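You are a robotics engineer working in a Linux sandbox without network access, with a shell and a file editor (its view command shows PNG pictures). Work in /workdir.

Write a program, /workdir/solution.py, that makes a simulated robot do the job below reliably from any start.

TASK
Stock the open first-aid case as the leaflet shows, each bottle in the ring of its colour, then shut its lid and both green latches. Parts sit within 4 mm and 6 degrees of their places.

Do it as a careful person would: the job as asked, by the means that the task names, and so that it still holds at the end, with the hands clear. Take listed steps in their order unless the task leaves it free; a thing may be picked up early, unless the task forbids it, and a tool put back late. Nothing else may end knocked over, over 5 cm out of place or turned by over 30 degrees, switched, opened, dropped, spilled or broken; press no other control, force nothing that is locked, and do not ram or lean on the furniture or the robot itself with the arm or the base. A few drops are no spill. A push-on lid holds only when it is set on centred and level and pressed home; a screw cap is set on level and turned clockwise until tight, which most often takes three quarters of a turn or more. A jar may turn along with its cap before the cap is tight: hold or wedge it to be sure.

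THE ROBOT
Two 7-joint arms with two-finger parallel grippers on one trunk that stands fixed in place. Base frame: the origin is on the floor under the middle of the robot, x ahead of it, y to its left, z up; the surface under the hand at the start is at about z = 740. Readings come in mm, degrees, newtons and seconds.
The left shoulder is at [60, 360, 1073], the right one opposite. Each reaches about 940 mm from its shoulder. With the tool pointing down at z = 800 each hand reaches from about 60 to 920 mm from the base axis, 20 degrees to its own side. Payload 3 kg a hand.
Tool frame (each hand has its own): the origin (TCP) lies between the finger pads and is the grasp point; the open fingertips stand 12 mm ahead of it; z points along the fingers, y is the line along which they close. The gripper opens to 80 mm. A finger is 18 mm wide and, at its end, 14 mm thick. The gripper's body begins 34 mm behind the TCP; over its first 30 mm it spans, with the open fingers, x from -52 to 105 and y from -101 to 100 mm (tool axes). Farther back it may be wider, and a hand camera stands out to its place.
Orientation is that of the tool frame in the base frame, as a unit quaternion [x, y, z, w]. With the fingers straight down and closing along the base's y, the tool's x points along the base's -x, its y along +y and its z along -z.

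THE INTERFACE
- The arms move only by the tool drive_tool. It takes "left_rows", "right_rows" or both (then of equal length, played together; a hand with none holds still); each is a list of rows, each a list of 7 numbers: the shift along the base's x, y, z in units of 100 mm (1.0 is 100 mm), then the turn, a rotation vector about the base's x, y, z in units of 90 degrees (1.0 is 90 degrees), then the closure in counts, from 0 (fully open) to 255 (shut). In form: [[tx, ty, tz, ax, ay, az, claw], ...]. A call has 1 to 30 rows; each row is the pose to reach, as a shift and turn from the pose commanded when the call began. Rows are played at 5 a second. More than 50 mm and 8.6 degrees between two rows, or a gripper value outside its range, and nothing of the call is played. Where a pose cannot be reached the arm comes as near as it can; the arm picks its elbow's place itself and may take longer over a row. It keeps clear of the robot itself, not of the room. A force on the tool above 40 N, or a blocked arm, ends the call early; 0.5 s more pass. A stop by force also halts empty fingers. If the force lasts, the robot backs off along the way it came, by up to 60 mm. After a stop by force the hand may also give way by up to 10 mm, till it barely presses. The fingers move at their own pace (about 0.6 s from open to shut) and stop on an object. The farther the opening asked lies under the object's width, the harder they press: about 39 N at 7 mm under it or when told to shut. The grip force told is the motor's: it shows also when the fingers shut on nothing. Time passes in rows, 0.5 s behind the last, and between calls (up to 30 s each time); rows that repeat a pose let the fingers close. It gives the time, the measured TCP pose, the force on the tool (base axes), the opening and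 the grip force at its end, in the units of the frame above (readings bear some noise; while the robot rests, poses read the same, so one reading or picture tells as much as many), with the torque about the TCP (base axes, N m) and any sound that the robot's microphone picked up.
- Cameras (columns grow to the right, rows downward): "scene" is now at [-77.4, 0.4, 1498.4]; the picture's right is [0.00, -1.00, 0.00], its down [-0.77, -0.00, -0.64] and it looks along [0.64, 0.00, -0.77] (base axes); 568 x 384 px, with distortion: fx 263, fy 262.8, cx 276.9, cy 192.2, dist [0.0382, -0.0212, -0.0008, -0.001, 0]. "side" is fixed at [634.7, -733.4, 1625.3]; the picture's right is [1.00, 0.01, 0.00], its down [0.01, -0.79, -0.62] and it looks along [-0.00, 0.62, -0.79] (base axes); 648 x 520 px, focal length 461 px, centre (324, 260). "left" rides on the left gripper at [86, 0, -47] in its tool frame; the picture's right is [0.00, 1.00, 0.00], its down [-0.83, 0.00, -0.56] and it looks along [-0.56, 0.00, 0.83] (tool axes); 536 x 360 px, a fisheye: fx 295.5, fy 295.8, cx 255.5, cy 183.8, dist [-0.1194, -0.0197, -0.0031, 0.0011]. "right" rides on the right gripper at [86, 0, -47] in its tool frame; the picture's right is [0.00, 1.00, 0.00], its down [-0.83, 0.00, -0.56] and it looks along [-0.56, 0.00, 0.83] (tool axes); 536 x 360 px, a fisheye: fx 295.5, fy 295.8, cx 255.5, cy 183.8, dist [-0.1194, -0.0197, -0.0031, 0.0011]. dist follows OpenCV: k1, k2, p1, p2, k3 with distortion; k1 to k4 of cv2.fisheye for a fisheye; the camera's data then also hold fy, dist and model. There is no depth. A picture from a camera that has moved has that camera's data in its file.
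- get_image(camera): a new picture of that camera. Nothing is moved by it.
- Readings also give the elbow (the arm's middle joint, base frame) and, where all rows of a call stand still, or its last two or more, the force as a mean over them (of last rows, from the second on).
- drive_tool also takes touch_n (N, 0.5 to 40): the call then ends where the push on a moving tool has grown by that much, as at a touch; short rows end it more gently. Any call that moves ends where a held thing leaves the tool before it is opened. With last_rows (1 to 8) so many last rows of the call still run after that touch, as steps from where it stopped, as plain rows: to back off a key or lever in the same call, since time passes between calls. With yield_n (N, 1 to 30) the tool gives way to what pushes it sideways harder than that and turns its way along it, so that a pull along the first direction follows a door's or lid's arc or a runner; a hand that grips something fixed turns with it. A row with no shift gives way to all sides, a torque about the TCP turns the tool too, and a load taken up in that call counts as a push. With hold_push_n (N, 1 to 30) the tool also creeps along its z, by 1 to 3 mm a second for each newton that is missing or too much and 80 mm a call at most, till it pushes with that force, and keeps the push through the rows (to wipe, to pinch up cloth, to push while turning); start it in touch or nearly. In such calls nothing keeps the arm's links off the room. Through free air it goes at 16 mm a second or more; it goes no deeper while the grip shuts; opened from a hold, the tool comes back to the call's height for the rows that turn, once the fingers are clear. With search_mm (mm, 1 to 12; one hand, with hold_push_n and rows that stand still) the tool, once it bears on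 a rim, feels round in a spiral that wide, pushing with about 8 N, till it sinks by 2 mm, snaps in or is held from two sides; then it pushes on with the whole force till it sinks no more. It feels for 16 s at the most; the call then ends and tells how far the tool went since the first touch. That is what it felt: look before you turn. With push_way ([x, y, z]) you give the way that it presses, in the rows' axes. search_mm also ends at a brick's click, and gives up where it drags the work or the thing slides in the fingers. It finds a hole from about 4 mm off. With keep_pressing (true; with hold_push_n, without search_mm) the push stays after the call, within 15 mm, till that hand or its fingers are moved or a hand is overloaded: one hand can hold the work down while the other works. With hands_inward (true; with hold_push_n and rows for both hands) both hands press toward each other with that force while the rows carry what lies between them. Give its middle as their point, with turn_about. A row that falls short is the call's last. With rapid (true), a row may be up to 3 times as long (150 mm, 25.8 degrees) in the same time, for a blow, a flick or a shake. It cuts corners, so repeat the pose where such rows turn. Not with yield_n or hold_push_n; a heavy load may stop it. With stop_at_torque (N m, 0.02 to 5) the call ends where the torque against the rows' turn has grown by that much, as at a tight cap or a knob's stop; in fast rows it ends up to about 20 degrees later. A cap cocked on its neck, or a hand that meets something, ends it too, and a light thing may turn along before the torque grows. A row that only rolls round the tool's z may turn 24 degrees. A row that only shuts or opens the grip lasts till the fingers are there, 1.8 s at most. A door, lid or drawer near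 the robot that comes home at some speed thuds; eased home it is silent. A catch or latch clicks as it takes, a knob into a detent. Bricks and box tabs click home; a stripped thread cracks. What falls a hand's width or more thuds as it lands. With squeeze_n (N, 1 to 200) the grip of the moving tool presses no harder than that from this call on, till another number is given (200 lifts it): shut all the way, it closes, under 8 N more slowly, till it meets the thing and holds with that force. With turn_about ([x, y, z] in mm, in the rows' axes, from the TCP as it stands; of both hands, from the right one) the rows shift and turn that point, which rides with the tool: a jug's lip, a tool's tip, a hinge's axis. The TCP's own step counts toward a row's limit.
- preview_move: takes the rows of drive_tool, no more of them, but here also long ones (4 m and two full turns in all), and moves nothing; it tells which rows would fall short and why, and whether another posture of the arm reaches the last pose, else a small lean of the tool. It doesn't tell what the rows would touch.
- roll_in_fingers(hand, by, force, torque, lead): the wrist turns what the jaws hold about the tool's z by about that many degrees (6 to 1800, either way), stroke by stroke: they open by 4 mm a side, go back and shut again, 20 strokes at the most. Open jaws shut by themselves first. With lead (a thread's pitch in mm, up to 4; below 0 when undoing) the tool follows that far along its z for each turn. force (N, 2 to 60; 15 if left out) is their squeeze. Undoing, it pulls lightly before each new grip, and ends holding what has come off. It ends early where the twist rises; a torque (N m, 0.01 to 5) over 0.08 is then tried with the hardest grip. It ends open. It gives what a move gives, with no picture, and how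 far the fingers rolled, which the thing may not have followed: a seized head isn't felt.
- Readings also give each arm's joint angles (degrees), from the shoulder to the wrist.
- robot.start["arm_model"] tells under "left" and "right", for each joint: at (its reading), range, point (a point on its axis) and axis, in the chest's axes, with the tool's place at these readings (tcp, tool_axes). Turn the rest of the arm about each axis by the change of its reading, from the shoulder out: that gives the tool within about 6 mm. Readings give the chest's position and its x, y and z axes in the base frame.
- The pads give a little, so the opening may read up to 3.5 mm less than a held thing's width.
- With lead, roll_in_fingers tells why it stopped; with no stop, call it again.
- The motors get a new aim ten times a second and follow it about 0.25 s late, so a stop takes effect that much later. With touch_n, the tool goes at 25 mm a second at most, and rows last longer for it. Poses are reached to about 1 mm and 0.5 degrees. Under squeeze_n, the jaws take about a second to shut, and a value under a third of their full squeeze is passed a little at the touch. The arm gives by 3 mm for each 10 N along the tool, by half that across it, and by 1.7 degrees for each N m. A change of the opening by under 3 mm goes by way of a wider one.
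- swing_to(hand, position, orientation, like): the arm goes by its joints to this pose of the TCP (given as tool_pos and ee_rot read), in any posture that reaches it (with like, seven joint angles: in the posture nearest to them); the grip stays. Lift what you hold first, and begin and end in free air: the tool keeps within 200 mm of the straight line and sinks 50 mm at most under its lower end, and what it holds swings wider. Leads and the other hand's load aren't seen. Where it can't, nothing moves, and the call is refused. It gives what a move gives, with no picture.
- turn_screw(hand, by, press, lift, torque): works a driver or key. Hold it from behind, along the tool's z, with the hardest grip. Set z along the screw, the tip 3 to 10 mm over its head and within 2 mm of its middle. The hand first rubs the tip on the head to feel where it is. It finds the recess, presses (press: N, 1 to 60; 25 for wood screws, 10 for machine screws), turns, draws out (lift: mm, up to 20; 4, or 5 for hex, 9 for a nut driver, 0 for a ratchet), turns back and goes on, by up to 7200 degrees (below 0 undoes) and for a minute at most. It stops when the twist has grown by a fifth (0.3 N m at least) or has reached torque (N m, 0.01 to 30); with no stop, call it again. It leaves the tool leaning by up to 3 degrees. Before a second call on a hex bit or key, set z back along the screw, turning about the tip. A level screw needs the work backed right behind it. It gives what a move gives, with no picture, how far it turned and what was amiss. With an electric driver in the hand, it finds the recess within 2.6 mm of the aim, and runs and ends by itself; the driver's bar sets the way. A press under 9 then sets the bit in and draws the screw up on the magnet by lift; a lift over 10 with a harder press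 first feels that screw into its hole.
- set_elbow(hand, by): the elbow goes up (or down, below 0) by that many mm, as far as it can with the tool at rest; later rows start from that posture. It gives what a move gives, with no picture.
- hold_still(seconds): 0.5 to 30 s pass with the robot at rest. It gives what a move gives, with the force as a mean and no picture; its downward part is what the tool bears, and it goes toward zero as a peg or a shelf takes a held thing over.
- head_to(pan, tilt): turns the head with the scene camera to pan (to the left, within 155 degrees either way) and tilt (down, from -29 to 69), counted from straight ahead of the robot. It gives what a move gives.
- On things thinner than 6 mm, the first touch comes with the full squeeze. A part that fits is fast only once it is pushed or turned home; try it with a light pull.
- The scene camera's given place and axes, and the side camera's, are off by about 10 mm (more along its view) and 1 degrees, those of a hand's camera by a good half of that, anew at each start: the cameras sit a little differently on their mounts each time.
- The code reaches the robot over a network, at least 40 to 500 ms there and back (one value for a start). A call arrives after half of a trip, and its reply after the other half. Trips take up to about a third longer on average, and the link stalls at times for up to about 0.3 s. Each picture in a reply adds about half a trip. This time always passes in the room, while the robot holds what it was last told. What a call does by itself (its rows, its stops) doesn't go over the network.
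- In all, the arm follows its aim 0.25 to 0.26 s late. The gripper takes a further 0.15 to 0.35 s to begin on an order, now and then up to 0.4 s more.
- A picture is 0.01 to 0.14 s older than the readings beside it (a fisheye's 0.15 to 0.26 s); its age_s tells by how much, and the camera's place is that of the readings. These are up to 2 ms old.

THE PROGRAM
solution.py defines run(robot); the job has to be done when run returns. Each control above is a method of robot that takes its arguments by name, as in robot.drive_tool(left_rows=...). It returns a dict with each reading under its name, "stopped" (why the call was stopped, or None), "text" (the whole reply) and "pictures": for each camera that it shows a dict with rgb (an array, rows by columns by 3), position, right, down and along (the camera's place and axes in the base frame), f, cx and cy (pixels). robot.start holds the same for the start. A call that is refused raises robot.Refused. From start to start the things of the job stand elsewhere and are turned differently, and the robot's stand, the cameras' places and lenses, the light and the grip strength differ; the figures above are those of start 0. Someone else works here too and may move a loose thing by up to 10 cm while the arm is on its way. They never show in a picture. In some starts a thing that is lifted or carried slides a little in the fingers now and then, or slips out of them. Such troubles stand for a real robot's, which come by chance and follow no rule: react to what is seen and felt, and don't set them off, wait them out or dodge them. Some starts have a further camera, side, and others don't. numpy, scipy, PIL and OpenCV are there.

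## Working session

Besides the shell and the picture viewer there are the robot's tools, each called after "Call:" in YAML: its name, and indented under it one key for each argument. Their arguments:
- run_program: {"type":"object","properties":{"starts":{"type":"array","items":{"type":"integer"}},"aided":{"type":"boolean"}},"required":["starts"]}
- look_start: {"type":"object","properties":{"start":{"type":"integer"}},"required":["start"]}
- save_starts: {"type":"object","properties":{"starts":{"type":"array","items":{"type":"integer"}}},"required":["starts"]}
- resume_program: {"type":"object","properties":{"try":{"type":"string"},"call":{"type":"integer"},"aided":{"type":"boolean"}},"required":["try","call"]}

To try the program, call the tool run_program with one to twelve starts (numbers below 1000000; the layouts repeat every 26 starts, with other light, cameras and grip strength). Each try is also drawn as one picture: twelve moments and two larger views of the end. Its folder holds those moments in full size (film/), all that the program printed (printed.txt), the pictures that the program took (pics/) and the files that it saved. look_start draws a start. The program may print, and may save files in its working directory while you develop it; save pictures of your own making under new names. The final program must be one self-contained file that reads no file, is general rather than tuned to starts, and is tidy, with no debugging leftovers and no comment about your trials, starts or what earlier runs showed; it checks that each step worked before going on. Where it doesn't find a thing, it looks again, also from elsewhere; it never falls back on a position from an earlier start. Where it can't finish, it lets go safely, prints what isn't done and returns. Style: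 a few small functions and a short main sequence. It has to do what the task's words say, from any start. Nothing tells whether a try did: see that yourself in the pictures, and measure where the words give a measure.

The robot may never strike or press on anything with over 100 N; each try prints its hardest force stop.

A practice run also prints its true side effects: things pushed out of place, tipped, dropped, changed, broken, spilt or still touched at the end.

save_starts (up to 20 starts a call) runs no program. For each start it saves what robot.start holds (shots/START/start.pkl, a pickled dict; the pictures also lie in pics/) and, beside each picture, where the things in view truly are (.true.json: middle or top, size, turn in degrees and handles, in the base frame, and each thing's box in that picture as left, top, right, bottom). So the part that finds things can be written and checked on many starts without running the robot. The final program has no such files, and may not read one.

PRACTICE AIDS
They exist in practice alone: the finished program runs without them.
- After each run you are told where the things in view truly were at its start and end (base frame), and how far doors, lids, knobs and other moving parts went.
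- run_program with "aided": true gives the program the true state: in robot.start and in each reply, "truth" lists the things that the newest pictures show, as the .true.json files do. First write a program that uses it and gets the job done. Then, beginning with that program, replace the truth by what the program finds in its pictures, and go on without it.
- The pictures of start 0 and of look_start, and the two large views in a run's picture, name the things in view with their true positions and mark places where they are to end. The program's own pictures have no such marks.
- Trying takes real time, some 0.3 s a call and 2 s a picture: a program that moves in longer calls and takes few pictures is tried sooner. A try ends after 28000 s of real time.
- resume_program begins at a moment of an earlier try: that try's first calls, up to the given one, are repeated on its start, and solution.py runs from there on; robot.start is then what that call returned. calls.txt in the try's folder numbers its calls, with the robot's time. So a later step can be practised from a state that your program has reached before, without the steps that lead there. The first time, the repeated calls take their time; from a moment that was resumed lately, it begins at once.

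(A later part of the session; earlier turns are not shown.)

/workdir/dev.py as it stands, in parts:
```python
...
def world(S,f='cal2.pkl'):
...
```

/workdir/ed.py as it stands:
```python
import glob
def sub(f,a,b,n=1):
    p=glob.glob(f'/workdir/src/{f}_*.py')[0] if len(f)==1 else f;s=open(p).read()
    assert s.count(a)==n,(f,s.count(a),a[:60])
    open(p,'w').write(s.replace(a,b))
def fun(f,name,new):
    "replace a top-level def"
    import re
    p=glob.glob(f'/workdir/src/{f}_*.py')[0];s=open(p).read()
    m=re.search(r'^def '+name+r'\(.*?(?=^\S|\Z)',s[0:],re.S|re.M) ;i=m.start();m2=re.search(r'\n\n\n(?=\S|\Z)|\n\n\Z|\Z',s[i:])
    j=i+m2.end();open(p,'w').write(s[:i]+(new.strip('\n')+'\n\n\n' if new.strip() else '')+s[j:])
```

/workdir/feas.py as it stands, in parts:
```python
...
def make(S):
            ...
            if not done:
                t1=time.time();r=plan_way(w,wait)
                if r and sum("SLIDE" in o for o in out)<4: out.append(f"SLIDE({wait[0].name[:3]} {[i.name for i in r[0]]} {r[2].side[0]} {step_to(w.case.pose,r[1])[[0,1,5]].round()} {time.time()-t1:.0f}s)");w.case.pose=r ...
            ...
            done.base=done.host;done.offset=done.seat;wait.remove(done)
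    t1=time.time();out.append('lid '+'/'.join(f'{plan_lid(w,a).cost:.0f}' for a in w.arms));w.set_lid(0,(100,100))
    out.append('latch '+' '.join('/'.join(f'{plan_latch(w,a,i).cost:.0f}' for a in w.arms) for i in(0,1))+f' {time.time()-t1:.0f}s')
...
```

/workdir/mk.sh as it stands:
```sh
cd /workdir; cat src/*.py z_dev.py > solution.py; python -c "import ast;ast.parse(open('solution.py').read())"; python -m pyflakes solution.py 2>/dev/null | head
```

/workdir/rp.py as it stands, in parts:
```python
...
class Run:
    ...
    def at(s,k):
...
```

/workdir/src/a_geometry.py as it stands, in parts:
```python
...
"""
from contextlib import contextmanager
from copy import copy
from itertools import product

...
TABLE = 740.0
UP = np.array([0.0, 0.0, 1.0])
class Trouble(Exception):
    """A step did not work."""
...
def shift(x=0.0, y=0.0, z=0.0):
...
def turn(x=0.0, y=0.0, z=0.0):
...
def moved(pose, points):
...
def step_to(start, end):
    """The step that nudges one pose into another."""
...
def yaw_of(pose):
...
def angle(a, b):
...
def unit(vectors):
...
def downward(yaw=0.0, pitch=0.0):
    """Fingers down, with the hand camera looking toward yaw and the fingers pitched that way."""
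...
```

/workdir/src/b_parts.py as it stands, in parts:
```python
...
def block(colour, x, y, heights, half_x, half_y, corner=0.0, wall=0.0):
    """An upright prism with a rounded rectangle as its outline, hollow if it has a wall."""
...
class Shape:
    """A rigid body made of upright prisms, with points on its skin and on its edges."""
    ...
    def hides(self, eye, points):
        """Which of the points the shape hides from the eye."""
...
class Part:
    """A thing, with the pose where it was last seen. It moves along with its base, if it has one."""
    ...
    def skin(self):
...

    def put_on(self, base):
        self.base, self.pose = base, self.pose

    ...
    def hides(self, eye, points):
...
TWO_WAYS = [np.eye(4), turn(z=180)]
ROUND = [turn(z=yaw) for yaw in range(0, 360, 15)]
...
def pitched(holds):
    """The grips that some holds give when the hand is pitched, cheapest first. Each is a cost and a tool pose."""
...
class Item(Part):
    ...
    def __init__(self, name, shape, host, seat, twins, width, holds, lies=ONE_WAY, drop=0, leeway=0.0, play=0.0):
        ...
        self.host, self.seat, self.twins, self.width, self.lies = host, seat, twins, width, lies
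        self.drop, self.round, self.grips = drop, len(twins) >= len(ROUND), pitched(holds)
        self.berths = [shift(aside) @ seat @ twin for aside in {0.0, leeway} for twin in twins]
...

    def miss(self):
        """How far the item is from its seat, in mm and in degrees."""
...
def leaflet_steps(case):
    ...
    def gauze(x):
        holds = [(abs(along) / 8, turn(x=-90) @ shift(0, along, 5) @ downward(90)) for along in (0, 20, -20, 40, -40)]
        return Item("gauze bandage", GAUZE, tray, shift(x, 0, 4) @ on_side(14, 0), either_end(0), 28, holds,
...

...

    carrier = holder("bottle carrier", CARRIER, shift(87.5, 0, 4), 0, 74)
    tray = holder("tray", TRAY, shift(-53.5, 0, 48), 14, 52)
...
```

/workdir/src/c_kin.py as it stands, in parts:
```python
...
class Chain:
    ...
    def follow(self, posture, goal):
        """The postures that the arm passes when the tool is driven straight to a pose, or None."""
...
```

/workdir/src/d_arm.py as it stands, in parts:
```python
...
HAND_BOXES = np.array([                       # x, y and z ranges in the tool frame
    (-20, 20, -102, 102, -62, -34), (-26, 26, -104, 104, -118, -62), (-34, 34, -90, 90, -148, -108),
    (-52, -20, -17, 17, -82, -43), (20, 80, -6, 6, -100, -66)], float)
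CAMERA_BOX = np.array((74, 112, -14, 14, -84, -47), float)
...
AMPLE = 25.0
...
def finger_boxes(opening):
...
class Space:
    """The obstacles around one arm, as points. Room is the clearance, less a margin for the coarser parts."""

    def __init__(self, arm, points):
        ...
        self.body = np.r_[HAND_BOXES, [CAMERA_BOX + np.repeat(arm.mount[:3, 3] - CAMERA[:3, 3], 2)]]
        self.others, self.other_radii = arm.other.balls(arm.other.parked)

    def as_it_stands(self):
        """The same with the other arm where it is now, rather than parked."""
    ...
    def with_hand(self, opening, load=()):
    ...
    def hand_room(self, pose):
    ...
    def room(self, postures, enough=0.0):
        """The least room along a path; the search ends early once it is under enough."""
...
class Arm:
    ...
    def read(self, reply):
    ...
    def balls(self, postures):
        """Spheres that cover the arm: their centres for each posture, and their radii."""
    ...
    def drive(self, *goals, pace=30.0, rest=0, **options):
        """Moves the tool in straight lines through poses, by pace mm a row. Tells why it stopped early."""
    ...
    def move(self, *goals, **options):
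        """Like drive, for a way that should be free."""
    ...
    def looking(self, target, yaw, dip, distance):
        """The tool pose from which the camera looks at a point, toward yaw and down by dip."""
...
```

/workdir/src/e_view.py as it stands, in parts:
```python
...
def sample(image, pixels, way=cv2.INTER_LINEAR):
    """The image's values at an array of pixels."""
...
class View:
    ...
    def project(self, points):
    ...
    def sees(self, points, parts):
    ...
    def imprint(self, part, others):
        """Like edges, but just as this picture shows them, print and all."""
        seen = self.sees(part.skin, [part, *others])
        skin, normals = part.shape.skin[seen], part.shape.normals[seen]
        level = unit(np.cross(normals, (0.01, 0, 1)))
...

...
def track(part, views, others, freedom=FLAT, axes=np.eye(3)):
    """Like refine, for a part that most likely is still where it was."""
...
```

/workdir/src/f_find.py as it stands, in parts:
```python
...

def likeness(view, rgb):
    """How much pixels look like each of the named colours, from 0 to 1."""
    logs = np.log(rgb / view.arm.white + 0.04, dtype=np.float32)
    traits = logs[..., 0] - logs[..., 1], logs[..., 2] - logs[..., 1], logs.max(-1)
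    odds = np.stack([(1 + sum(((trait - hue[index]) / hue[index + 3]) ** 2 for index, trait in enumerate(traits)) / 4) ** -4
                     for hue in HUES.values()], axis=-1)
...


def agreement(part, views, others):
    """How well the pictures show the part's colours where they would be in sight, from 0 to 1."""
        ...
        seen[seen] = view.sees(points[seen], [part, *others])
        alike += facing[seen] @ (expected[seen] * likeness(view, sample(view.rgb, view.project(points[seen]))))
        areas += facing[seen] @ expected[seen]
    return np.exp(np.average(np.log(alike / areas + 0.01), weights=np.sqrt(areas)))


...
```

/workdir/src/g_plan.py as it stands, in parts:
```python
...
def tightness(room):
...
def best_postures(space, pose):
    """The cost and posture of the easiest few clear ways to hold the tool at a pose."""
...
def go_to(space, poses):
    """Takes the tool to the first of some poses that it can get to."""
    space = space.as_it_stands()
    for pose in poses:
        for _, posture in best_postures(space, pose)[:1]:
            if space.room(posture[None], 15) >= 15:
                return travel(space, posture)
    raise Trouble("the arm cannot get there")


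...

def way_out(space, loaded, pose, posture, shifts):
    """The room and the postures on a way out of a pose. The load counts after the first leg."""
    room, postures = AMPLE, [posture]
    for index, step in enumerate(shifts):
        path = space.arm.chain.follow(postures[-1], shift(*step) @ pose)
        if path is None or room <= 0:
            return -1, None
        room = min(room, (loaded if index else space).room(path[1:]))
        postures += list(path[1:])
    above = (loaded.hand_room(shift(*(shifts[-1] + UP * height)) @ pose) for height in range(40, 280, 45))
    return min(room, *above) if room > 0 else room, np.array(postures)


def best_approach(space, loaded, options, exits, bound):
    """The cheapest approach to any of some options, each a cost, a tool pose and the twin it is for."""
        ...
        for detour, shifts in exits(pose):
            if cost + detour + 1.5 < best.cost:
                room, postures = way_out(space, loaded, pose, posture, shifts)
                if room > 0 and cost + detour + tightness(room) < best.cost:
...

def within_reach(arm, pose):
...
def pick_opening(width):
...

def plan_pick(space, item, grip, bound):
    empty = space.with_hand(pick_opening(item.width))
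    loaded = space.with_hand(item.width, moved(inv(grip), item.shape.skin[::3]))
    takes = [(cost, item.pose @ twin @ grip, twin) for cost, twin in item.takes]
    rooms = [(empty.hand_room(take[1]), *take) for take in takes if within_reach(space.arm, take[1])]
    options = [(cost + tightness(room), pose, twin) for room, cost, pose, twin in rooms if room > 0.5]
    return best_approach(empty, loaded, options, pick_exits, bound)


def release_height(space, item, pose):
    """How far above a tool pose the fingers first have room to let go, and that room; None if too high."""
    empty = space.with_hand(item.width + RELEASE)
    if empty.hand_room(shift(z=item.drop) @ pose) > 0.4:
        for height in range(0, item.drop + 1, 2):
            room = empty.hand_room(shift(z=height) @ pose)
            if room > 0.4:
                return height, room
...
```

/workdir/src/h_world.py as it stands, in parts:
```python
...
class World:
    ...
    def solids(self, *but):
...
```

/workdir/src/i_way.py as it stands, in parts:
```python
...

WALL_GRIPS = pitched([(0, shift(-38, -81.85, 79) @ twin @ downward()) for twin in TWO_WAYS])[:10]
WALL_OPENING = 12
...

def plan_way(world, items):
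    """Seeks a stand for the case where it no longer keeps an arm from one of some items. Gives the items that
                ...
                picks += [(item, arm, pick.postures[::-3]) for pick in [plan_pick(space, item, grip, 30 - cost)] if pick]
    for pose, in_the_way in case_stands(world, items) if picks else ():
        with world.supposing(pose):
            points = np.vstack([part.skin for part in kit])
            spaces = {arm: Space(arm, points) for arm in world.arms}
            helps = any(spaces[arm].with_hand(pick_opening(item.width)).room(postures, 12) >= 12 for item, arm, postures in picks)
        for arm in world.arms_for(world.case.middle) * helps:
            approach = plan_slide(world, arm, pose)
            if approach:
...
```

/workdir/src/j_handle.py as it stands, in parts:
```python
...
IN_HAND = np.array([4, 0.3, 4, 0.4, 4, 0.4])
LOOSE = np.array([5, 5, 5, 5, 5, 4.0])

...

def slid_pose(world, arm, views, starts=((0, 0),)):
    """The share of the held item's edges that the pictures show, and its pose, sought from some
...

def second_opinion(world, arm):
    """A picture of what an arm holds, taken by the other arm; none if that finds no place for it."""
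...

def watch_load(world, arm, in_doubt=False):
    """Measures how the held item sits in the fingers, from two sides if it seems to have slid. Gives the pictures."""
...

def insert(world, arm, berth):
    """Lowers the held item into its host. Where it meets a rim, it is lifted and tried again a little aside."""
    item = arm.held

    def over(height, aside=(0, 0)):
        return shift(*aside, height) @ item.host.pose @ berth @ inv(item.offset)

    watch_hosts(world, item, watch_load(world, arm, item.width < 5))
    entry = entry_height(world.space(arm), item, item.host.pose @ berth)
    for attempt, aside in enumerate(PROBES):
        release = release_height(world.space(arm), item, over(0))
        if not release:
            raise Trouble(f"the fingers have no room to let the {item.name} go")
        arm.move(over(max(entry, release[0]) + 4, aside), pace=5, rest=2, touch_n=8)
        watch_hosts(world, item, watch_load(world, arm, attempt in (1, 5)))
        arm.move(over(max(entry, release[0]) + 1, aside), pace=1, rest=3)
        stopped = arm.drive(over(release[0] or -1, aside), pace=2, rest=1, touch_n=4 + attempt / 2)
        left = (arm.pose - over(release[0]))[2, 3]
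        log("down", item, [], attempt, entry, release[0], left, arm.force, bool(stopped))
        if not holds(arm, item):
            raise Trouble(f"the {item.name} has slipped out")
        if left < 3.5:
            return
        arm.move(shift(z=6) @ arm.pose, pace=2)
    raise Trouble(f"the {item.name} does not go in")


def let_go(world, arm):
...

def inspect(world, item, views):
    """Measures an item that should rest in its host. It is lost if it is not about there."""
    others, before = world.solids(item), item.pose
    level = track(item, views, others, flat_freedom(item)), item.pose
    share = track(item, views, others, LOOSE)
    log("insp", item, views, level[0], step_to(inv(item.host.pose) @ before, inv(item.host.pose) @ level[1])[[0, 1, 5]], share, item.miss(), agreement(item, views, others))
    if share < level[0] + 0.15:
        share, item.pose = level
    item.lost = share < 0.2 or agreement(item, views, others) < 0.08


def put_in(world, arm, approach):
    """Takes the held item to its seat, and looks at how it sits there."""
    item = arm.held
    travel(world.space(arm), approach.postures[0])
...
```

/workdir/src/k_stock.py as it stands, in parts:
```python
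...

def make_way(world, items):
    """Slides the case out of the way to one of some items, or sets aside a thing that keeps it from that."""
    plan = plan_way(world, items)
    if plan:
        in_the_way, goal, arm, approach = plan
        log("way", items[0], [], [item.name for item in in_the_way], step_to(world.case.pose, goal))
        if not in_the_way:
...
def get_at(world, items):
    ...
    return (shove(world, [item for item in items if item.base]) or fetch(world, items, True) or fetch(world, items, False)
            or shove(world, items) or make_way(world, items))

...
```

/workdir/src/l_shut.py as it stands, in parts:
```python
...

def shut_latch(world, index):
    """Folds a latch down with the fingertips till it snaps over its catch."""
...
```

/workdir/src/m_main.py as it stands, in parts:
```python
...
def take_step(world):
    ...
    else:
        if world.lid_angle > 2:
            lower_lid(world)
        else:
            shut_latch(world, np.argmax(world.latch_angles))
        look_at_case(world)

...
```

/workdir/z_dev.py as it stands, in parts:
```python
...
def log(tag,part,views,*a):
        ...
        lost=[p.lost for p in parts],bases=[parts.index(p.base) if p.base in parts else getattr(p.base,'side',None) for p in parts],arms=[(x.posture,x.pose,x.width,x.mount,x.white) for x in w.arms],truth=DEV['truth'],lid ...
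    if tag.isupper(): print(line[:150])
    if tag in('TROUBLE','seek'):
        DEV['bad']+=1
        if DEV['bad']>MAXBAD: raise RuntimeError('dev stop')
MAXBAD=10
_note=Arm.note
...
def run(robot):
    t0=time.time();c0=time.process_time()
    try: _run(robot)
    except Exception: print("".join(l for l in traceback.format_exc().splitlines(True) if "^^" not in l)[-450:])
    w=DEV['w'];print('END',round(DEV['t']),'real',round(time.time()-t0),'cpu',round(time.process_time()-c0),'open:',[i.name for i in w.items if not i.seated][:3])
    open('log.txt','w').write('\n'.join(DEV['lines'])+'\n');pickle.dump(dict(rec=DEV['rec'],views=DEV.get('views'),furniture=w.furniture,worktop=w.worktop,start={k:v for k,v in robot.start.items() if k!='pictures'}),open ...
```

View /workdir/v/a.png

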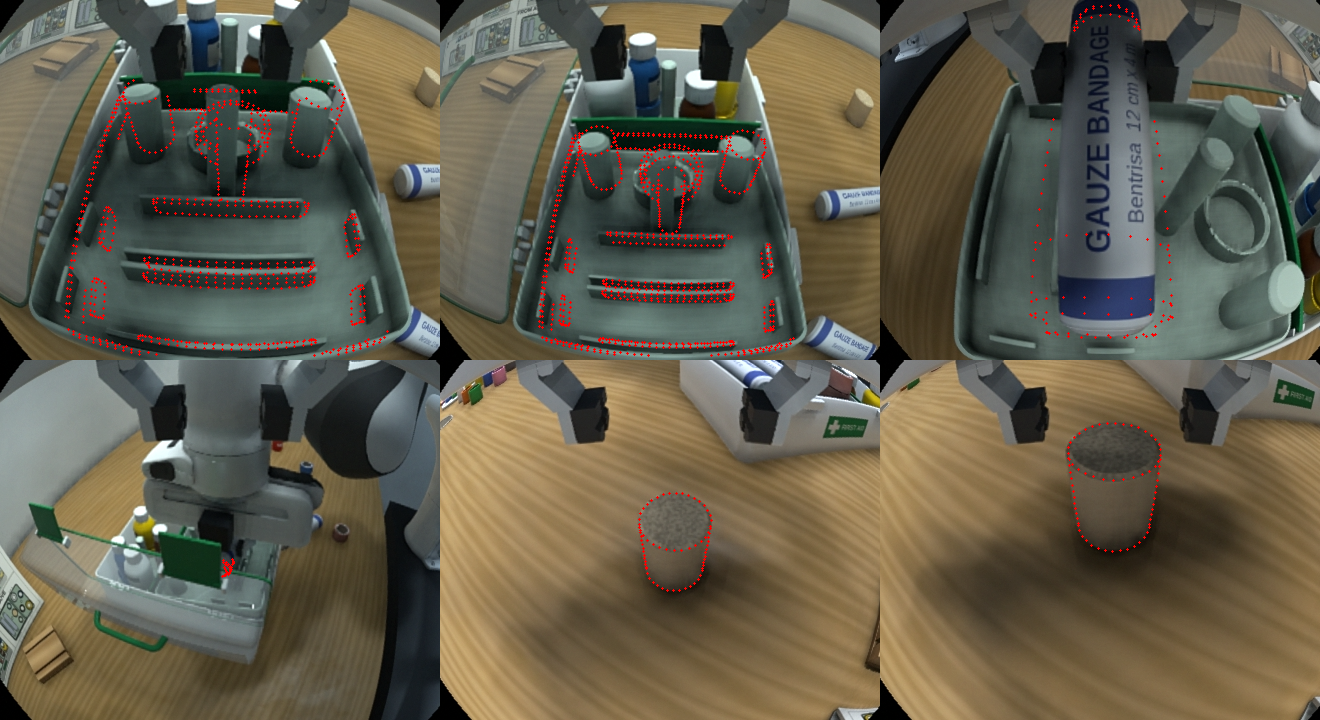

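```bash
cd /workdir
cat > e5.py <<'EOF'
from ed import *
sub('b','shift(87.5, 0, 4)','shift(86.2, 0, 4)')
sub('e','''        seen = self.sees(part.skin, [part, *others])
        skin, normals''','''        facing = (unit(moved(inv(part.pose), self.eye) - part.shape.skin) * part.shape.normals).sum(1)
        seen = self.sees(part.skin, [part, *others]) & (facing > 0.35)
        skin, normals''')
sub('f','''def likeness(view, rgb):
    """How much pixels look like each of the named colours, from 0 to 1."""''','''def likeness(view, rgb, shaded=False):
    """How much pixels look like each of the named colours, from 0 to 1. In the shade, brightness tells nothing."""''')
sub('f','''logs[..., 2] - logs[..., 1], logs.max(-1)
''','''logs[..., 2] - logs[..., 1], logs.max(-1))[:2 if shaded else 3]
''')
sub('f','traits = logs[..., 0]','traits = (logs[..., 0]')
sub('f','''        alike += facing[seen] @ (expected[seen] * likeness(view, sample(view.rgb, view.project(points[seen]))))
''','''        shown = likeness(view, sample(view.rgb, view.project(points[seen])), norm(view.eye - part.middle) < 250)
        alike += facing[seen] @ (expected[seen] * shown)
''')
fun('j','slid_pose','''
def fit_load(world, arm, views, starts=((0, 0),)):
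    """The share of the held item's edges that the pictures show, and its pose, sought from some
    starts: each tells how far it may have sunk and turned in the fingers."""
    item, fits = arm.held, []
    for sunk, turned in starts:
        guess = copy(item)
        guess.pose = shift(z=-sunk) @ arm.pose @ turn(y=turned) @ item.offset
        share = track(guess, views, world.solids(item), IN_HAND, arm.pose[:3, :3])
        fits.append((share - min(item.gap_to(guess.pose) / 80, 0.08), guess.pose))
    share, pose = max(fits, key=lambda fit: fit[0])
    log("load", item, views, fits[0][0], share, step_to(item.offset, inv(arm.pose) @ pose))
    return share, pose
''')
sub('b','''    def put_on(self, base):''','''    def gap_to(self, pose):
        """How far any point of it would move on taking another pose."""
        return norm(moved(pose, self.shape.skin) - self.skin, axis=1).max()

    def put_on(self, base):''')
fun('j','second_opinion','''
def side_poses(world, arm):
    """The poses from which the other arm's camera would see a held item from its side, best first."""
    item, helper = arm.held, arm.other
    boxes = np.r_[HAND_BOXES, finger_boxes(arm.width), [CAMERA_BOX]].reshape(-1, 3, 2)
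    hand = Shape(*[block("plain", x.mean(), y.mean(), z, np.ptp(x) / 2, np.ptp(y) / 2) for x, y, z in boxes], spacing=40)
    screens, rims = [Part("hand", hand, arm.pose), world.case, *world.latches], moved(item.pose, item.shape.rims[::4, :3])

    def worth(pose):
        eye, along = (pose @ helper.mount)[:3, [3, 2]].T
        clear = ~np.any([part.hides(eye, rims) for part in screens], axis=0) * (1 - world.lid.hides(eye, rims) / 2)
        broadside = abs(unit(eye - item.middle) @ arm.pose[:3, 1])
        return clear.mean() * broadside * (angle(along, item.middle - eye) < 22) * 300 / norm(eye - item.middle)

    toward = np.degrees(np.arctan2(*(item.middle - helper.chain.shoulder)[1::-1]))
    poses = [helper.looking(item.middle, toward + aside, dip, distance)
             for distance, dip, aside in product((280, 340, 400), (45, 32), range(-100, 101, 20))]
    rated = [(worth(helper.pose) * 1.5, helper.pose)] + [(worth(pose), pose) for pose in poses]
    return [pose for value, pose in sorted(rated, key=lambda pair: -pair[0]) if value > 0.06]


def side_views(world, arm):
    """A picture of what an arm holds, taken by the other arm and lined up on the case; none if there is no way to."""
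    helper, case = arm.other, copy(world.case)
    try:
        go_to(world.space(helper), side_poses(world, arm))
    except Trouble:
        return []
    view = helper.look()
    if in_sight(world, world.case, view) and track(case, [view], world.solids(world.case)) > 0.4:
        log("side", arm.held, [view], step_to(case.pose, world.case.pose))
        view.tool = world.case.pose @ inv(case.pose) @ view.tool
    return [view]
''')
fun('j','watch_load','''
def watch_load(world, arm):
    """Measures the held item's hosts, and how it sits in the fingers. The other arm looks too if the item seems to
    have slid, or is too thin to tell. Gives how far it has slid."""
    item, views = arm.held, [arm.look()]
    if not holds(arm, item):
        raise Trouble(f"the {item.name} has slipped out")
    watch_hosts(world, item, views)
    if item.thin:
        views = []
    else:
        share, pose = fit_load(world, arm, views)
        if share > 0.5 and item.gap_to(pose) < 1.5:
            return 0
    sides = side_views(world, arm)
    share, pose = fit_load(world, arm, views + sides, SLIDES) if views + sides else (0, item.pose)
    slide = item.gap_to(pose)
    if share > 0.3:
        item.pose, item.imprint = pose, None
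        item.imprint = views and views[0].imprint(item, world.solids(item))
    return slide
''')
sub('j','LOOSE = np','SLIDES = list(product((0, 6, 12, 18, -6, -12, -18), (0, 8, -8, 16, -16)))\nLOOSE = np')
sub('b','''self.drop, self.round, self.grips = drop, len(twins) >= len(ROUND), pitched(holds)''','''self.drop, self.round, self.thin, self.grips = drop, len(twins) >= len(ROUND), width < 5, pitched(holds)''')
sub('g','''    for pose in poses:
        for _, posture in best_postures(space, pose)[:1]:''','''    for pose in poses:
        if pose is space.arm.pose:
            return None
        for _, posture in best_postures(space, pose)[:1]:''')
fun('j','insert','''
def insert(world, arm, berth):
    """Lowers the held item into its host. Where it meets a rim, it is lifted and tried again a little aside."""
    item, planned = arm.held, arm.held.offset

    def over(height, aside=(0, 0)):
        return shift(*aside, height) @ item.host.pose @ berth @ inv(item.offset)

    watch_load(world, arm)
    entry = entry_height(world.space(arm), item, item.host.pose @ berth)
    for attempt, aside in enumerate(PROBES):
        release = release_height(world.space(arm), item, over(0))
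        if not release or norm(step_to(planned, item.offset)[3:]) > 5:
            raise Trouble(f"the grip on the {item.name} no longer suits")
        top = max(entry, release[0])
        arm.move(over(top + 4, aside), pace=5, rest=2, touch_n=5)
        watch_load(world, arm)
        arm.move(over(top + 2, aside), pace=1, rest=3, touch_n=5)
        stopped = arm.drive(over(release[0] or -1, aside), pace=2, rest=1, touch_n=4 + attempt / 10)
        if (arm.pose - over(release[0]))[2, 3] < 3.5:
            watch_load(world, arm)
        log("down", item, [], attempt, entry, release[0], (arm.pose - over(release[0]))[2, 3], item.gap_to(over(release[0]) @ item.offset), bool(stopped))
        if (item.skin - moved(over(release[0]) @ item.offset, item.shape.skin))[:, 2].max() < 5:
            return
        arm.move(shift(z=6) @ arm.pose, pace=2)
    raise Trouble(f"the {item.name} does not go in")
''')
fun('j','inspect','''
def inspect(world, item, views):
    """Measures an item that should rest in its host: level on its seat, or else higher or tilted.
    It is lost if it is not about there."""
    others, seat, fits = world.solids(item), item.pose, []
    for height, freedom, bonus in [(0, flat_freedom(item), 0.15), *[(height, LOOSE, 0) for height in range(0, 25, 6)]]:
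        item.pose = shift(z=height) @ seat
        fits.append((track(item, views, others, freedom) + bonus, item.pose))
        if fits[0][0] > 0.7:
            break
    share, item.pose = max(fits, key=lambda fit: fit[0])
    item.lost = share < 0.4 or agreement(item, views, others) < 0.1
    log("insp", item, views, fits[0][0] - 0.15, share, step_to(inv(item.host.pose) @ seat, item.offset), item.miss(), agreement(item, views, others))
''')
sub('i','''    for pose, in_the_way in case_stands(world, items) if picks else ():
        with world.supposing(pose):
            points = np.vstack([part.skin for part in kit])
            spaces = {arm: Space(arm, points) for arm in world.arms}
            helps = any(spaces[arm].with_hand(pick_opening(item.width)).room(postures, 12) >= 12 for item, arm, postures in picks)
        for arm in world.arms_for(world.case.middle) * helps:
''','''
    def helps(stand):
        with world.supposing(stand[0]):
            spaces = {arm: Space(arm, np.vstack([part.skin[::2] for part in kit])) for arm in world.arms}
        return any(spaces[arm].with_hand(pick_opening(item.width)).room(postures, 12) >= 12 for item, arm, postures in picks)

    for pose, in_the_way in islice(filter(helps, islice(case_stands(world, items), 400 if picks else 0)), 25):
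        for arm in world.arms_for(world.case.middle):
''')
sub('a','from itertools import product','from itertools import islice, product')
s=open('z_dev.py').read()
s=s.replace("    if tag.isupper(): print(line[:150])\n","    if tag.isupper() and line.split(' ',2)[2]!=DEV.get('last'): print(line[:110].replace('TROUBLE case','!'));DEV['last']=line.split(' ',2)[2]\n")
s=s.replace("""    t0=time.time();c0=time.process_time()
""","""    t0=time.time();c0=time.process_time()
    import signal
    def late(*a): raise TimeoutError('dev time')
    try: signal.signal(signal.SIGALRM,late);signal.alarm(MAXREAL)
    except Exception as e: print('no alarm',e)
""").replace("MAXBAD=10","MAXBAD=10;MAXREAL=3000")
s=s.replace("    except Exception: print(","    except RuntimeError as e: print(e)\n    except Exception: print(")
open('z_dev.py','w').write(s)
EOF
python e5.py; sh mk.sh; cat > t1.py <<'EOF'
from rp import *
import dev,cProfile,pstats,signal
dev.log=lambda *a:None
R=Run('021_start15');w,p,V=R.at(58);it=w.items[1]
def late(*a): raise TimeoutError
signal.signal(signal.SIGALRM,late);signal.alarm(60)
try:
  for d in (True,False):
    for a in w.arms:
        t=time.time();print(a.side,d,plan_fetch(w.space(a,it),it,d,45) is not None,time.time()-t)
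  t=time.time();print(plan_way(w,[it]),time.time()-t)
except TimeoutError:
  import traceback;print(traceback.format_exc()[-1500:])
EOF
python t1.py
```

```text
 not None,time.time()-t)
                                 ~~~~~~~~~~^^^^^^^^^^^^^^^^^^^^^^^
  File "/workdir/src/g_plan.py", line 174, in plan_fetch
    pick = plan_pick(space, item, grip, bound - cost - 3)
  File "/workdir/src/g_plan.py", line 137, in plan_pick
    return best_approach(empty, loaded, options, pick_exits, bound)
  File "/workdir/src/g_plan.py", line 109, in best_approach
    room, postures = way_out(space, loaded, pose, posture, shifts)
                     ~~~~~~~^^^^^^^^^^^^^^^^^^^^^^^^^^^^^^^^^^^^^^
  File "/workdir/src/g_plan.py", line 95, in way_out
    room = min(room, (loaded if index else space).room(path[1:]))
                     ~~~~~~~~~~~~~~~~~~~~~~~~~~~~~~~~~^^^^^^^^^^
  File "/workdir/src/d_arm.py", line 82, in room
    room = self.link_room(postures).min()
           ~~~~~~~~~~~~~~^^^^^^^^^^
  File "/workdir/src/d_arm.py", line 75, in link_room
    gaps = self.tree.query(centres[:, :links], distance_upper_bound=100)[0]
           ~~~~~~~~~~~~~~~^^^^^^^^^^^^^^^^^^^^^^^^^^^^^^^^^^^^^^^^^^^^^^
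  File "scipy/spatial/_ckdtree.pyx", line 829, in scipy.spatial._ckdtree.cKDTree.query
    def _reshape_dispatcher(a, /, shape=None, order=None, *, newshape=None,
    
  File "/workdir/t1.py", line 5, in late
    def late(*a): raise TimeoutError
                  ^^^^^^^^^^^^^^^^^^
TimeoutError
```

```bash
cd /workdir && cat > e6.py <<'EOF'
from ed import *
fun('g','way_out','''
def way_out(space, loaded, pose, posture, shifts):
    """The room and the postures on a way out of a pose. The load counts after the first leg."""
    room, postures = AMPLE, [posture]
    for step in [shifts[0] * 0.8 + shifts[-1] * 0.2] + [shifts[-1] + UP * height for height in range(0, 280, 45)]:
        room = min(room, loaded.hand_room(shift(*step) @ pose)) if room > 0 else room
    for index, step in enumerate(shifts):
        path = space.arm.chain.follow(postures[-1], shift(*step) @ pose) if room > 0 else None
        if path is None:
            return -1, None
        room = min(room, (loaded if index else space).room(path[1:]))
        postures += list(path[1:])
    return room, np.array(postures)
''')
fun('g','pick_exits','')
fun('g','plan_pick','''
def plan_pick(space, item, grip, bound):
    """The approach to a grip on an item. It is first lifted out of what it stands in."""
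    def exits(pose):
        aside = [turn(z=yaw)[:3, 0] * far + UP * 22 for far in (70, 130) for yaw in range(0, 360, 45)]
        ways = [(0, UP * 47), (1, pose[:3, 2] * -70), *[(3, step) for step in aside if item.base is None]]
        return [(cost, [first, first + step]) for cost, step in ways]

    first = UP * (28 if item.base is None else max(TABLE + 100 - item.skin[:, 2].min(), 28))
    empty = space.with_hand(pick_opening(item.width))
    loaded = space.with_hand(item.width, moved(inv(grip), item.shape.skin[::3]))
    takes = [(cost, item.pose @ twin @ grip, twin) for cost, twin in item.takes]
    rooms = [(empty.hand_room(take[1]), *take) for take in takes if within_reach(space.arm, take[1])]
    options = [(cost + tightness(room), pose, twin) for room, cost, pose, twin in rooms if room > 0.5]
    return best_approach(empty, loaded, options, exits, bound)
''')
sub('g','''            if cost + detour + 1.5 < best.cost:
''','''            if cost + detour + 1.5 < best.cost and next(space.patience, None):
''')
sub('d','''        self.others, self.other_radii = arm.other.balls(arm.other.parked)
''','''        self.others, self.other_radii = arm.other.balls(arm.other.parked)
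        self.patience = repeat(True, 2500)
''')
sub('d','''Room is the clearance, less a margin for the coarser parts."""''','''Room is the clearance, less a margin for the coarser parts.
    Only so many ways are tried in one space."""''')
sub('a','islice, product','islice, product, repeat')
EOF
python e6.py; python t1.py; sh mk.sh; (timeout 550 python feas.py 'range(0,26,2)' > fa.txt 2>&1 & timeout 550 python feas.py 'range(1,26,2)' > fb.txt 2>&1; wait); cat fa.txt fb.txt | sort -n | cut -c1-210
```

```text
left True True 0.18563318252563477
right True True 0.17032980918884277
left False True 0.12090945243835449
right False True 0.11135292053222656
None 0.02049088478088379
0 41 gau:r24 lid 2/2 latch 3/4 4/4 2s
1 40 wip:l22 lid 2/2 latch 4/5 3/5 2s
2 35 gau:r33 lid 4/3 latch 4/70 4/4 3s
3 49 wip:l26 gau:r25 lid 3/2 latch 8/4 7/5 6s
4 37 syrup carton:XXXX lid 2/2 latch 70/8 7/70 4s
5 31 lid 2/2 latch 4/4 70/4 2s
6 48 gau:r36 blue roll:XXXX lid 2/2 latch 4/4 5/4 2s
7 51 gau:r23 beige roll:XXXX lid 2/2 latch 5/4 10/4 3s
8 40 lid 2/2 latch 3/3 3/7 1s
9 61 SLIDE(bot [] r [-160.    0.  -20.] 6s) bot:r30 gau:r28 blue roll:XXXX lid 4/2 latch 3/4 4/4 2s
10 34 lid 2/2 latch 4/5 6/4 3s
11 38 SLIDE(bot [] l [ 0.  0. 40.] 4s) lid 2/4 latch 5/5 4/4 3s
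12 43 wip:l27 lid 2/2 latch 5/8 4/4 4s
13 40 lid 2/2 latch 4/4 4/4 2s
14 54 low:l28 syr:l24 wip:l28 lid 70/2 latch 70/7 70/70 7s
15 45 gau:REr18 lid 1/4 latch 3/70 4/8 3s
16 58 SLIDE(low [] r [-40. -40.   0.] 1s) SLIDE(bot [] r [ 0. 40. 40.] 4s) lid 2/2 latch 5/5 4/6 3s
17 48 wip:l28 SLIDE(bot [] l [-40. -40.  60.] 13s) lid 2/2 latch 4/5 4/5 2s
18 56 low:l29 syr:l42 bot:REr6 SLIDE(iod [] l [-160. -120.   40.] 16s) iod:l24 lid 2/2 latch 70/3 70/3 3s
19 38 low:l22 lid 2/4 latch 4/4 7/3 3s
20 43 low:l31 tra:l24 bei:REr8 lid 2/2 latch 4/7 4/5 6s
21 57 SLIDE(bot [] r [  0.   0. -60.] 15s) bot:REr11 gau:r22 lid 3/2 latch 4/4 5/4 3s
22 40 lid 2/1 latch 70/3 3/4 3s
23 26 wip:l25 lid 2/1 latch 4/4 70/3 2s
```

```bash
cd /workdir && cat > t1.py <<'EOF'
from feas import *
import dev
for S,name in ((6,'blue roll'),(7,'beige roll'),(9,'blue roll')):
    w=make(S);hard=[i for i in w.items if i.name==name and not any(plan_fetch(w.space(a,i),i,False,45) for a in w.arms)]
    if not hard: print(S,'none');continue
    it=hard[0]
    for i in w.items[:14 if 'blue' in name else 17]:
        if i is not it: i.base,i.offset=i.host,i.seat
    print(S,it.middle,(inv(w.case.pose)@it.pose)[:3,3])
    ps=dev.plan_slide;n=[]
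    def f(w,a,g): r=ps(w,a,g);n.append((a.side[0],*step_to(w.case.pose,g)[[0,1,5]].round().astype(int).tolist(),round(r.cost)));return r
    dev.plan_slide=f;t=time.time();r=plan_way(w,[it]);dev.plan_slide=ps;print(r is not None,round(time.time()-t),len(n),n[:8])
EOF
python t1.py
```

```text
6 [ 384.08 -197.53  752.3 ] [ 73.27 163.47  -0.22]
False 14 50 [('r', 40, 80, -20, 70), ('l', 40, 80, -20, 70), ('r', 40, 120, 0, 70), ('l', 40, 120, 0, 70), ('r', 80, 80, -20, 70), ('l', 80, 80, -20, 70), ('r', 80, 80, 20, 70), ('l', 80, 80, 20, 70)]
7 [ 450.49 -136.43  764.  ] [-32.43 180.77  -0.23]
False 14 50 [('l', 0, 80, 0, 70), ('r', 0, 80, 0, 70), ('l', 40, 80, 0, 70), ('r', 40, 80, 0, 70), ('l', 80, 80, 0, 70), ('r', 80, 80, 0, 70), ('l', 0, 120, 0, 70), ('r', 0, 120, 0, 70)]
9 none
```

```bash
cd /workdir && python - <<'EOF'
from ed import *
sub('i','shift(-38, -81.85, 79)','shift(-38, -81.85, 81)')
EOF
python t1.py; sh mk.sh
```

```text
6 [ 384.08 -197.53  752.3 ] [ 73.27 163.47  -0.22]
True 5 1 [('r', 40, 80, -20, 6)]
7 [ 450.49 -136.43  764.  ] [-32.43 180.77  -0.23]
True 3 1 [('l', 0, 80, 0, 6)]
9 none
```

```bash
cd /workdir && cat > t3.py <<'EOF'
from rp import *
import dev
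dev.log=lambda *a:None
for n in ('021_start0','021_start3','021_start5','021_start6','021_start8','021_start15','019_start8','019_start5'):
    R=Run(n);seen={}
    for k,r in enumerate(R.rec):
        if r['tag']=='load' and 'divider' in r['line'] and len(r['views'])==2:
            w,p,V=R.at(k);seen[p.name]=seen.get(p.name,0)+1
            if seen[p.name]>2: continue
            a=p.base;v=V[1];c=copy(w.case);sh=track(c,[v],w.solids(w.case));reg=step_to(c.pose,w.case.pose)[[0,1,5]]
            if sh>.4: v.tool=w.case.pose@inv(c.pose)@v.tool
            t=time.time();share,pose=fit_load(w,a,[v],SLIDES);t=time.time()-t
            tr=[x['centre'] for x in r['truth'] if x['name']==p.name]
            if not tr: continue
            t1=time.time();P=side_poses(w,a);sp=w.space(a.other).as_it_stands();ok=next((i for i,x in enumerate(P) if x is not a.other.pose and any(sp.room(q[None],15)>=15 for _,q in best_postures(sp,x)[:1])),None)
            bs=lambda e:round(abs(unit(e-p.middle)@a.pose[:3,1]),2)
            print(n[9:],k,p.name[:4],'broad',bs(v.eye),'reg',round(sh,2),reg.round(1),'share',round(share,2),'err',(p.middle-tr[0]).round(1),'->',(moved(pose,p.shape.middle)-tr[0]).round(1),'rot',step_to(p.offset,inv(a.pose)@pose)[4].round(1),f'{t:.1f}s','| new',ok,ok is not None and bs((P[ok]@a.other.mount)[:3,3]),f'{time.time()-t1:.1f}s')
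EOF
timeout 500 python t3.py
```

```text
0 6 low  broad 0.42 reg 0.6 [ 0.1 -0.3  0. ] share 0.79 err [-0.4  0.3 -0.4] -> [ 0.6  1.6 -1.9] rot -0.5 1.0s | new 3 0.85 0.1s
0 18 tall broad 0.49 reg 0.7 [-0.1  0.1  0.1] share 0.84 err [-0.4  0.   0.1] -> [0.2 0.9 0.4] rot -1.0 1.2s | new 6 0.84 0.1s
0 24 tall broad 0.5 reg 0.7 [ 0.2  0.5 -0.1] share 0.72 err [  0.9   2.6 -17. ] -> [ 0.9  2.6 -1.9] rot 7.9 1.3s | new 6 0.85 0.2s
3 6 low  broad 0.44 reg 0.59 [-0.  -0.5 -0.1] share 0.72 err [-0.5  0.1  0.5] -> [-0.7  0.7  0.6] rot 0.4 1.2s | new 3 0.85 0.1s
3 9 low  broad 0.44 reg 0.63 [-0.4  0.2  0.1] share 0.58 err [ 0.3  0.1 -1.3] -> [ 0.2  0.2 -0.6] rot 0.9 0.9s | new 2 0.85 0.1s
3 19 tall broad 0.45 reg 0.58 [-0.2 -1.  -0. ] share 0.74 err [-0.2 -0.5  4.7] -> [-1.   0.2  1.3] rot -0.3 1.1s | new 3 0.85 0.1s
5 6 low  broad 0.13 reg 0.64 [ 0.  -0.6 -0.1] share 0.84 err [-0.   0.9  2.2] -> [-0.1  2.2  0.6] rot -0.1 1.1s | new 15 0.54 0.2s
5 12 low  broad 0.16 reg 0.62 [-0.7 -0.1  0.3] share 0.84 err [-0.  -0.1 -2.2] -> [ 0.1 -0.3 -3.1] rot -1.8 1.2s | new 17 0.53 0.2s
5 30 tall broad 0.2 reg 0.68 [ 0.  -0.4  0.3] share 0.87 err [ 0.2  0.3 -0.3] -> [ 0.2  1.8 -1. ] rot 0.6 1.2s | new 11 0.76 0.2s
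6 6 low  broad 0.01 reg 0.41 [ 0.3 -0.   0.1] share 0.78 err [ 0.5 -0.4  0.5] -> [ 0.7 -0.3 -0.4] rot 1.1 1.1s | new 10 0.66 0.2s
6 9 low  broad 0.29 reg 0.42 [-0.5  0.4  0.1] share 0.56 err [ 0.1  1.9 -5.4] -> [ 0.2  1.5 -0.3] rot -0.7 1.2s | new 12 0.66 0.2s
6 19 tall broad 0.23 reg 0.45 [-0.8  0.4  0.1] share 0.65 err [-0.1  0.2  0. ] -> [-0.1  0.2 -1. ] rot 2.4 1.1s | new 10 0.71 0.2s
6 25 tall broad 0.07 reg 0.43 [-0.3 -0.1  0.2] share 0.47 err [-0.4 -2.5 -2. ] -> [ 0.3  2.5 -6.9] rot 1.1 1.0s | new 12 0.76 0.2s
8 6 low  broad 0.69 reg 0.72 [-0.2 -1.2 -0. ] share 0.72 err [-1.1  0.3 -0. ] -> [ 0.   0.3 -0.2] rot -0.3 1.2s | new 2 0.85 0.1s
8 18 tall broad 0.82 reg 0.71 [-0.2 -0.2 -0.1] share 0.83 err [ 1.7 -0.6 -0.3] -> [ 0.4 -0.2  0.2] rot 0.1 1.4s | new 3 0.84 0.1s
8 24 tall broad 0.81 reg 0.7 [-0.3 -0.8 -0.1] share 0.82 err [ 1.8 -0.5 -0.1] -> [ 0.7 -0.3 -0.2] rot 0.1 1.2s | new 4 0.83 0.1s
15 6 low  broad 0.33 reg 0.58 [ 0.2 -0.3 -0. ] share 0.77 err [ 0.3  0.4 -0.4] -> [ 0.4  1.  -0.9] rot 0.0 1.1s | new 47 0.39 0.3s
15 18 tall broad 0.02 reg 0.52 [0.  0.1 0.1] share 0.8 err [ 0.3  0.4 -0.3] -> [-0.6 -6.9  1.3] rot -15.7 1.2s | new 23 0.63 0.2s
15 24 tall broad 0.02 reg 0.51 [ 0.3 -0.2  0.2] share 0.68 err [-0.5 -1.9 -2.8] -> [-0.3  0.3 -2.2] rot 0.3 1.2s | new 28 0.55 0.2s
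8 8 low  broad 0.79 reg 0.65 [ 0. -0.  0.] share 0.63 err [-3.8  0.8  9.7] -> [-0.2  0.3  0.1] rot -8.0 1.2s | new 3 0.84 0.1s
8 11 low  broad 0.79 reg 0.69 [-0.4 -0.1  0. ] share 0.64 err [ 1.2 -0.7  4.2] -> [ 0.3 -0.5  0.5] rot -4.3 1.3s | new 3 0.84 0.1s
5 8 low  broad 0.13 reg 0.65 [-0.2 -0.5  0.2] share 0.82 err [-0.4  0.8  0.2] -> [-0.3  0.7  0.8] rot 0.8 1.1s | new 14 0.54 0.2s
5 18 tall broad 0.2 reg 0.71 [-0.2 -0.4  0.2] share 0.81 err [-0.1  1.2  5.4] -> [-0.   2.4  0.5] rot 1.3 1.1s | new 11 0.76 0.1s
5 21 tall broad 0.21 reg 0.69 [ 0.1 -0.6  0.1] share 0.82 err [-0.6 -0.5  2.3] -> [-0.6 -0.   2. ] rot 0.5 1.1s | new 11 0.77 0.2s
```

```bash
cd /workdir && cat > t1.py <<'EOF'
from feas import *
w=make(14)
for i in w.items: i.base,i.offset=i.host,i.seat
w.set_lid(0,(100,100));print(w.case.middle,yaw_of(w.case.pose),[l.middle for l in w.latches],w.rack.middle,(inv(w.case.pose)@w.rack.pose)[:3,3])
for a in w.arms:
    sp=w.space(a,w.latches[1]).with_hand(0);n=0
    for cost,hand in leaning(28,(0,20,-20,40,-40)):
        P=fingertip_poses(w,1,hand);r=[sp.hand_room(p) for p in P]
        if min(r)>1:
            b=best_postures(sp,shift(z=75)@P[0]);n+=1
            if n<4 or b: print(a.side,round(cost,1),np.round(r),len(b),len(a.chain.postures(shift(z=75)@P[0])),[len(a.chain.postures(p)) for p in P])
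    print(a.side,n)
EOF
python t1.py | head -30
```

```text
[672.72 -56.1  779.7 ] 68.46083854651496 [array([ 747.42, -171.6 ,  834.04]), array([806.16, -22.77, 834.06])] [711.67 223.75 750.  ] [274.61  69.14  -0.21]
left 0.2 [25. 20.  8.  3.  2. 10. 25.] 0 0 [0, 0, 0, 0, 0, 0, 0]
left 0.2 [25. 25. 16.  6.  1. 22. 25.] 0 0 [0, 0, 0, 0, 0, 0, 0]
left 0.9 [25. 23. 11.  5.  4. 13. 25.] 0 0 [0, 0, 0, 0, 0, 0, 0]
left 34
right 0.2 [25. 23. 11.  5.  4. 14. 25.] 0 0 [0, 0, 0, 0, 0, 0, 0]
right 0.2 [25. 25. 16.  6.  1. 22. 25.] 0 0 [0, 0, 0, 0, 0, 0, 0]
right 0.4 [25. 21.  9.  3.  2. 11. 25.] 0 0 [0, 0, 0, 0, 0, 0, 0]
right 40
```

```bash
cd /workdir && python - <<'EOF'
from ed import *
fun('l','leaning','''
def leaning(best_lean, asides):
    """Costs and turns of the tool in the case's frame, with the fingers leaning toward the hinge; cheapest first."""
    return sorted([(abs(lean - best_lean) / 8 + abs(aside) / 8, turn(y=aside) @ downward(-90, -lean) @ twin)
                   for lean, aside, twin in product(range(0, 61, 5), asides, TWO_WAYS)], key=lambda option: option[0])
''')
sub('l','(0, 20, -20, 40, -40)','(0, 15, -15, 30, -30, 42, -42)')
EOF
cat > t1.py <<'EOF'
from feas import *
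for S in range(26):
    w=make(S)
    for i in w.items: i.base,i.offset=i.host,i.seat
    w.set_lid(0,(100,100));print(S,' '.join('/'.join(f'{plan_latch(w,a,i).cost:.0f}' for a in w.arms) for i in(0,1)),end=' | ',flush=True)
EOF
time python t1.py; sh mk.sh
```

```text
0 3/4 4/4 | 1 4/5 3/5 | 2 4/70 4/4 | 3 8/4 7/5 | 4 70/7 7/70 | 5 4/4 11/4 | 6 4/4 5/4 | 7 5/4 10/4 | 8 3/3 3/7 | 9 3/70 4/4 | 10 4/5 6/4 | 11 5/4 5/5 | 12 5/8 4/4 | 13 4/4 4/4 | 14 70/9 70/70 | 15 3/70 4/8 | 16 5/5 5/5 | 17 5/4 5/5 | 18 4/4 70/3 | 19 4/4 6/3 | 20 4/7 4/5 | 21 5/5 5/5 | 22 70/3 3/4 | 23 4/4 10/3 | 24 4/4 10/3 | 25 3/6 4/4 | 
real	1m13.518s
user	1m11.481s
sys	0m0.266s
```

```bash
cd /workdir && cat > t1.py <<'EOF'
from feas import *
w=make(14)
for i in w.items: i.base,i.offset=i.host,i.seat
w.set_lid(0,(100,100))
for a in w.arms:
    sp=w.space(a,w.latches[1]).with_hand(0);n=0
    for lean,aside,tw in product((5,10,15,20,25),(0,15,-15,30,-30,45,-45),(0,1)):
        hand=turn(y=aside) @ downward(-90, -lean) @ TWO_WAYS[tw]
        P=fingertip_poses(w,1,hand);r=[sp.hand_room(p) for p in P];c=[len(a.chain.postures(p)) for p in [shift(z=75)@P[0]]+P]
        if min(c[1:])>0 and min(r)>-12: print(a.side,lean,aside,tw,np.round(r),c,len(best_postures(sp,shift(z=75)@P[0])))
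EOF
python t1.py | head -40
```

```text
right 5 -30 0 [ 16.   1.  -8. -11. -11.  -7.  24.] [18, 17, 15, 15, 18, 16, 14, 18] 3
right 10 -30 0 [ 20.   5.  -4.  -9. -10.  -3.  25.] [13, 13, 9, 13, 13, 14, 9, 13] 3
right 20 -45 0 [ 25.  -3.  -6.  -9. -11.  -5.  25.] [12, 12, 8, 12, 9, 14, 7, 11] 3
```

```bash
cd /workdir && cat > e7.py <<'EOF'
from ed import *
s=open('src/i_way.py').read()
s=s[:s.index('def plan_way')]+'''def access_test(world, items):
    """A test of whether the case, where it stands, lets an arm get at one of some items; None if it never would."""
    def has_access():
        spaces = {arm: Space(arm, np.vstack([part.skin[::2] for part in kit])) for arm in world.arms}
        return any(spaces[arm].with_hand(pick_opening(item.width)).room(postures, 12) >= 12 for item, arm, postures in picks)

    kit, picks = world.kit(), []
    for item, arm in product(items, world.arms):
        space = world.space(arm, item, *kit)
        for cost, grip in item.grips[:0 if item in kit else None]:
            if sum(pick[:2] == (item, arm) for pick in picks) < 6:
                picks += [(item, arm, pick.postures[::-3]) for pick in [plan_pick(space, item, grip, 30 - cost)] if pick]
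    return has_access if picks else None


def plan_way(world, suits, fixed):
    """Seeks a stand for the case that suits, without disturbing some fixed items. Gives the items that are
    in the way, the stand, and the arm and approach for sliding it there; or None."""
    deadline = time.process_time() + 100
    for pose, in_the_way in case_stands(world, fixed):
        with world.supposing(pose):
            suitable = suits()
        for arm in world.arms_for(world.case.middle) * suitable:
            approach = plan_slide(world, arm, pose)
            if approach:
                return in_the_way, pose, arm, approach
        if time.process_time() > deadline:
            break
    return None


'''
open('src/i_way.py','w').write(s)
sub('a','islice, product, repeat','product, repeat')
sub('a','from contextlib','import time\nfrom contextlib')
sub('k','''def make_way(world, items):
    """Slides the case out of the way to one of some items, or sets aside a thing that keeps it from that."""
    plan = plan_way(world, items)
''','''def make_way(world, suits, fixed=()):
    """Slides the case to a stand that suits, or sets aside a thing that keeps it from that."""
    plan = suits and plan_way(world, suits, fixed)
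''')
sub('k','log("way", items[0]','log("way", world.case')
sub('k','or make_way(world, items))','or make_way(world, access_test(world, items), items))')
sub('l','''def shut_latch(''','''def can_shut(world):
    """Whether there is a way to lower the lid where the case stands, and then to shut each latch."""
    with world.supposing(world.case.pose, 0):
        latches = all(any(plan_latch(world, arm, index).cost < 10 for arm in world.arms) for index in (0, 1))
    return latches and any(plan_lid(world, arm) for arm in world.arms)


def shut_latch(''')
sub('m','''        if world.lid_angle > 2:
            lower_lid(world)
        else:
            shut_latch(world, np.argmax(world.latch_angles))
''','''        if world.lid_angle <= 2:
            shut_latch(world, np.argmax(world.latch_angles))
        elif can_shut(world) or not make_way(world, lambda: can_shut(world)):
            lower_lid(world)
''')
s=open('feas.py').read()
s=s.replace("r=plan_way(w,wait)","f=access_test(w,wait);r=f and plan_way(w,f,wait)")
s=s.replace("    t1=time.time();out.append('lid '","    if not can_shut(w):\n        r=plan_way(w,lambda:can_shut(w),());out.append(f'SHUTSLIDE {r and step_to(w.case.pose,r[1])[[0,1,5]].round()}')\n        if r: w.case.pose=r[1]\n    t1=time.time();out.append('lid '")
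open('feas.py','w').write(s)
EOF
python e7.py; sh mk.sh; (timeout 550 python feas.py '[14,6,24]' > fa.txt 2>&1 & timeout 550 python feas.py '[9,25]' > fb.txt 2>&1; wait); cat fa.txt fb.txt | sort -n | cut -c1-250
```

```text
6 47 gau:r36 SLIDE(blu [] r [ 40.  80. -20.] 5s) lid 2/3 latch 3/9 5/4 3s
9 60 SLIDE(bot [] r [-160.    0.  -20.] 6s) bot:r30 gau:r28 SLIDE(blu [] r [ 80. 120.   0.] 5s) lid 2/4 latch 3/70 4/70 6s
14 95 low:l28 syr:l24 wip:l28 SHUTSLIDE [-80.   0.   0.] lid 3/2 latch 70/3 70/9 7s
24 40 low:l26 syr:l24 lid 2/4 latch 4/4 10/3 3s
25 51 SLIDE(bot [] r [  0. -80.   0.] 1s) gau:r24 gau:r38 SLIDE(blu [] r [ 40. 160. -20.] 8s) lid 3/4 latch 4/70 4/13 4s
```

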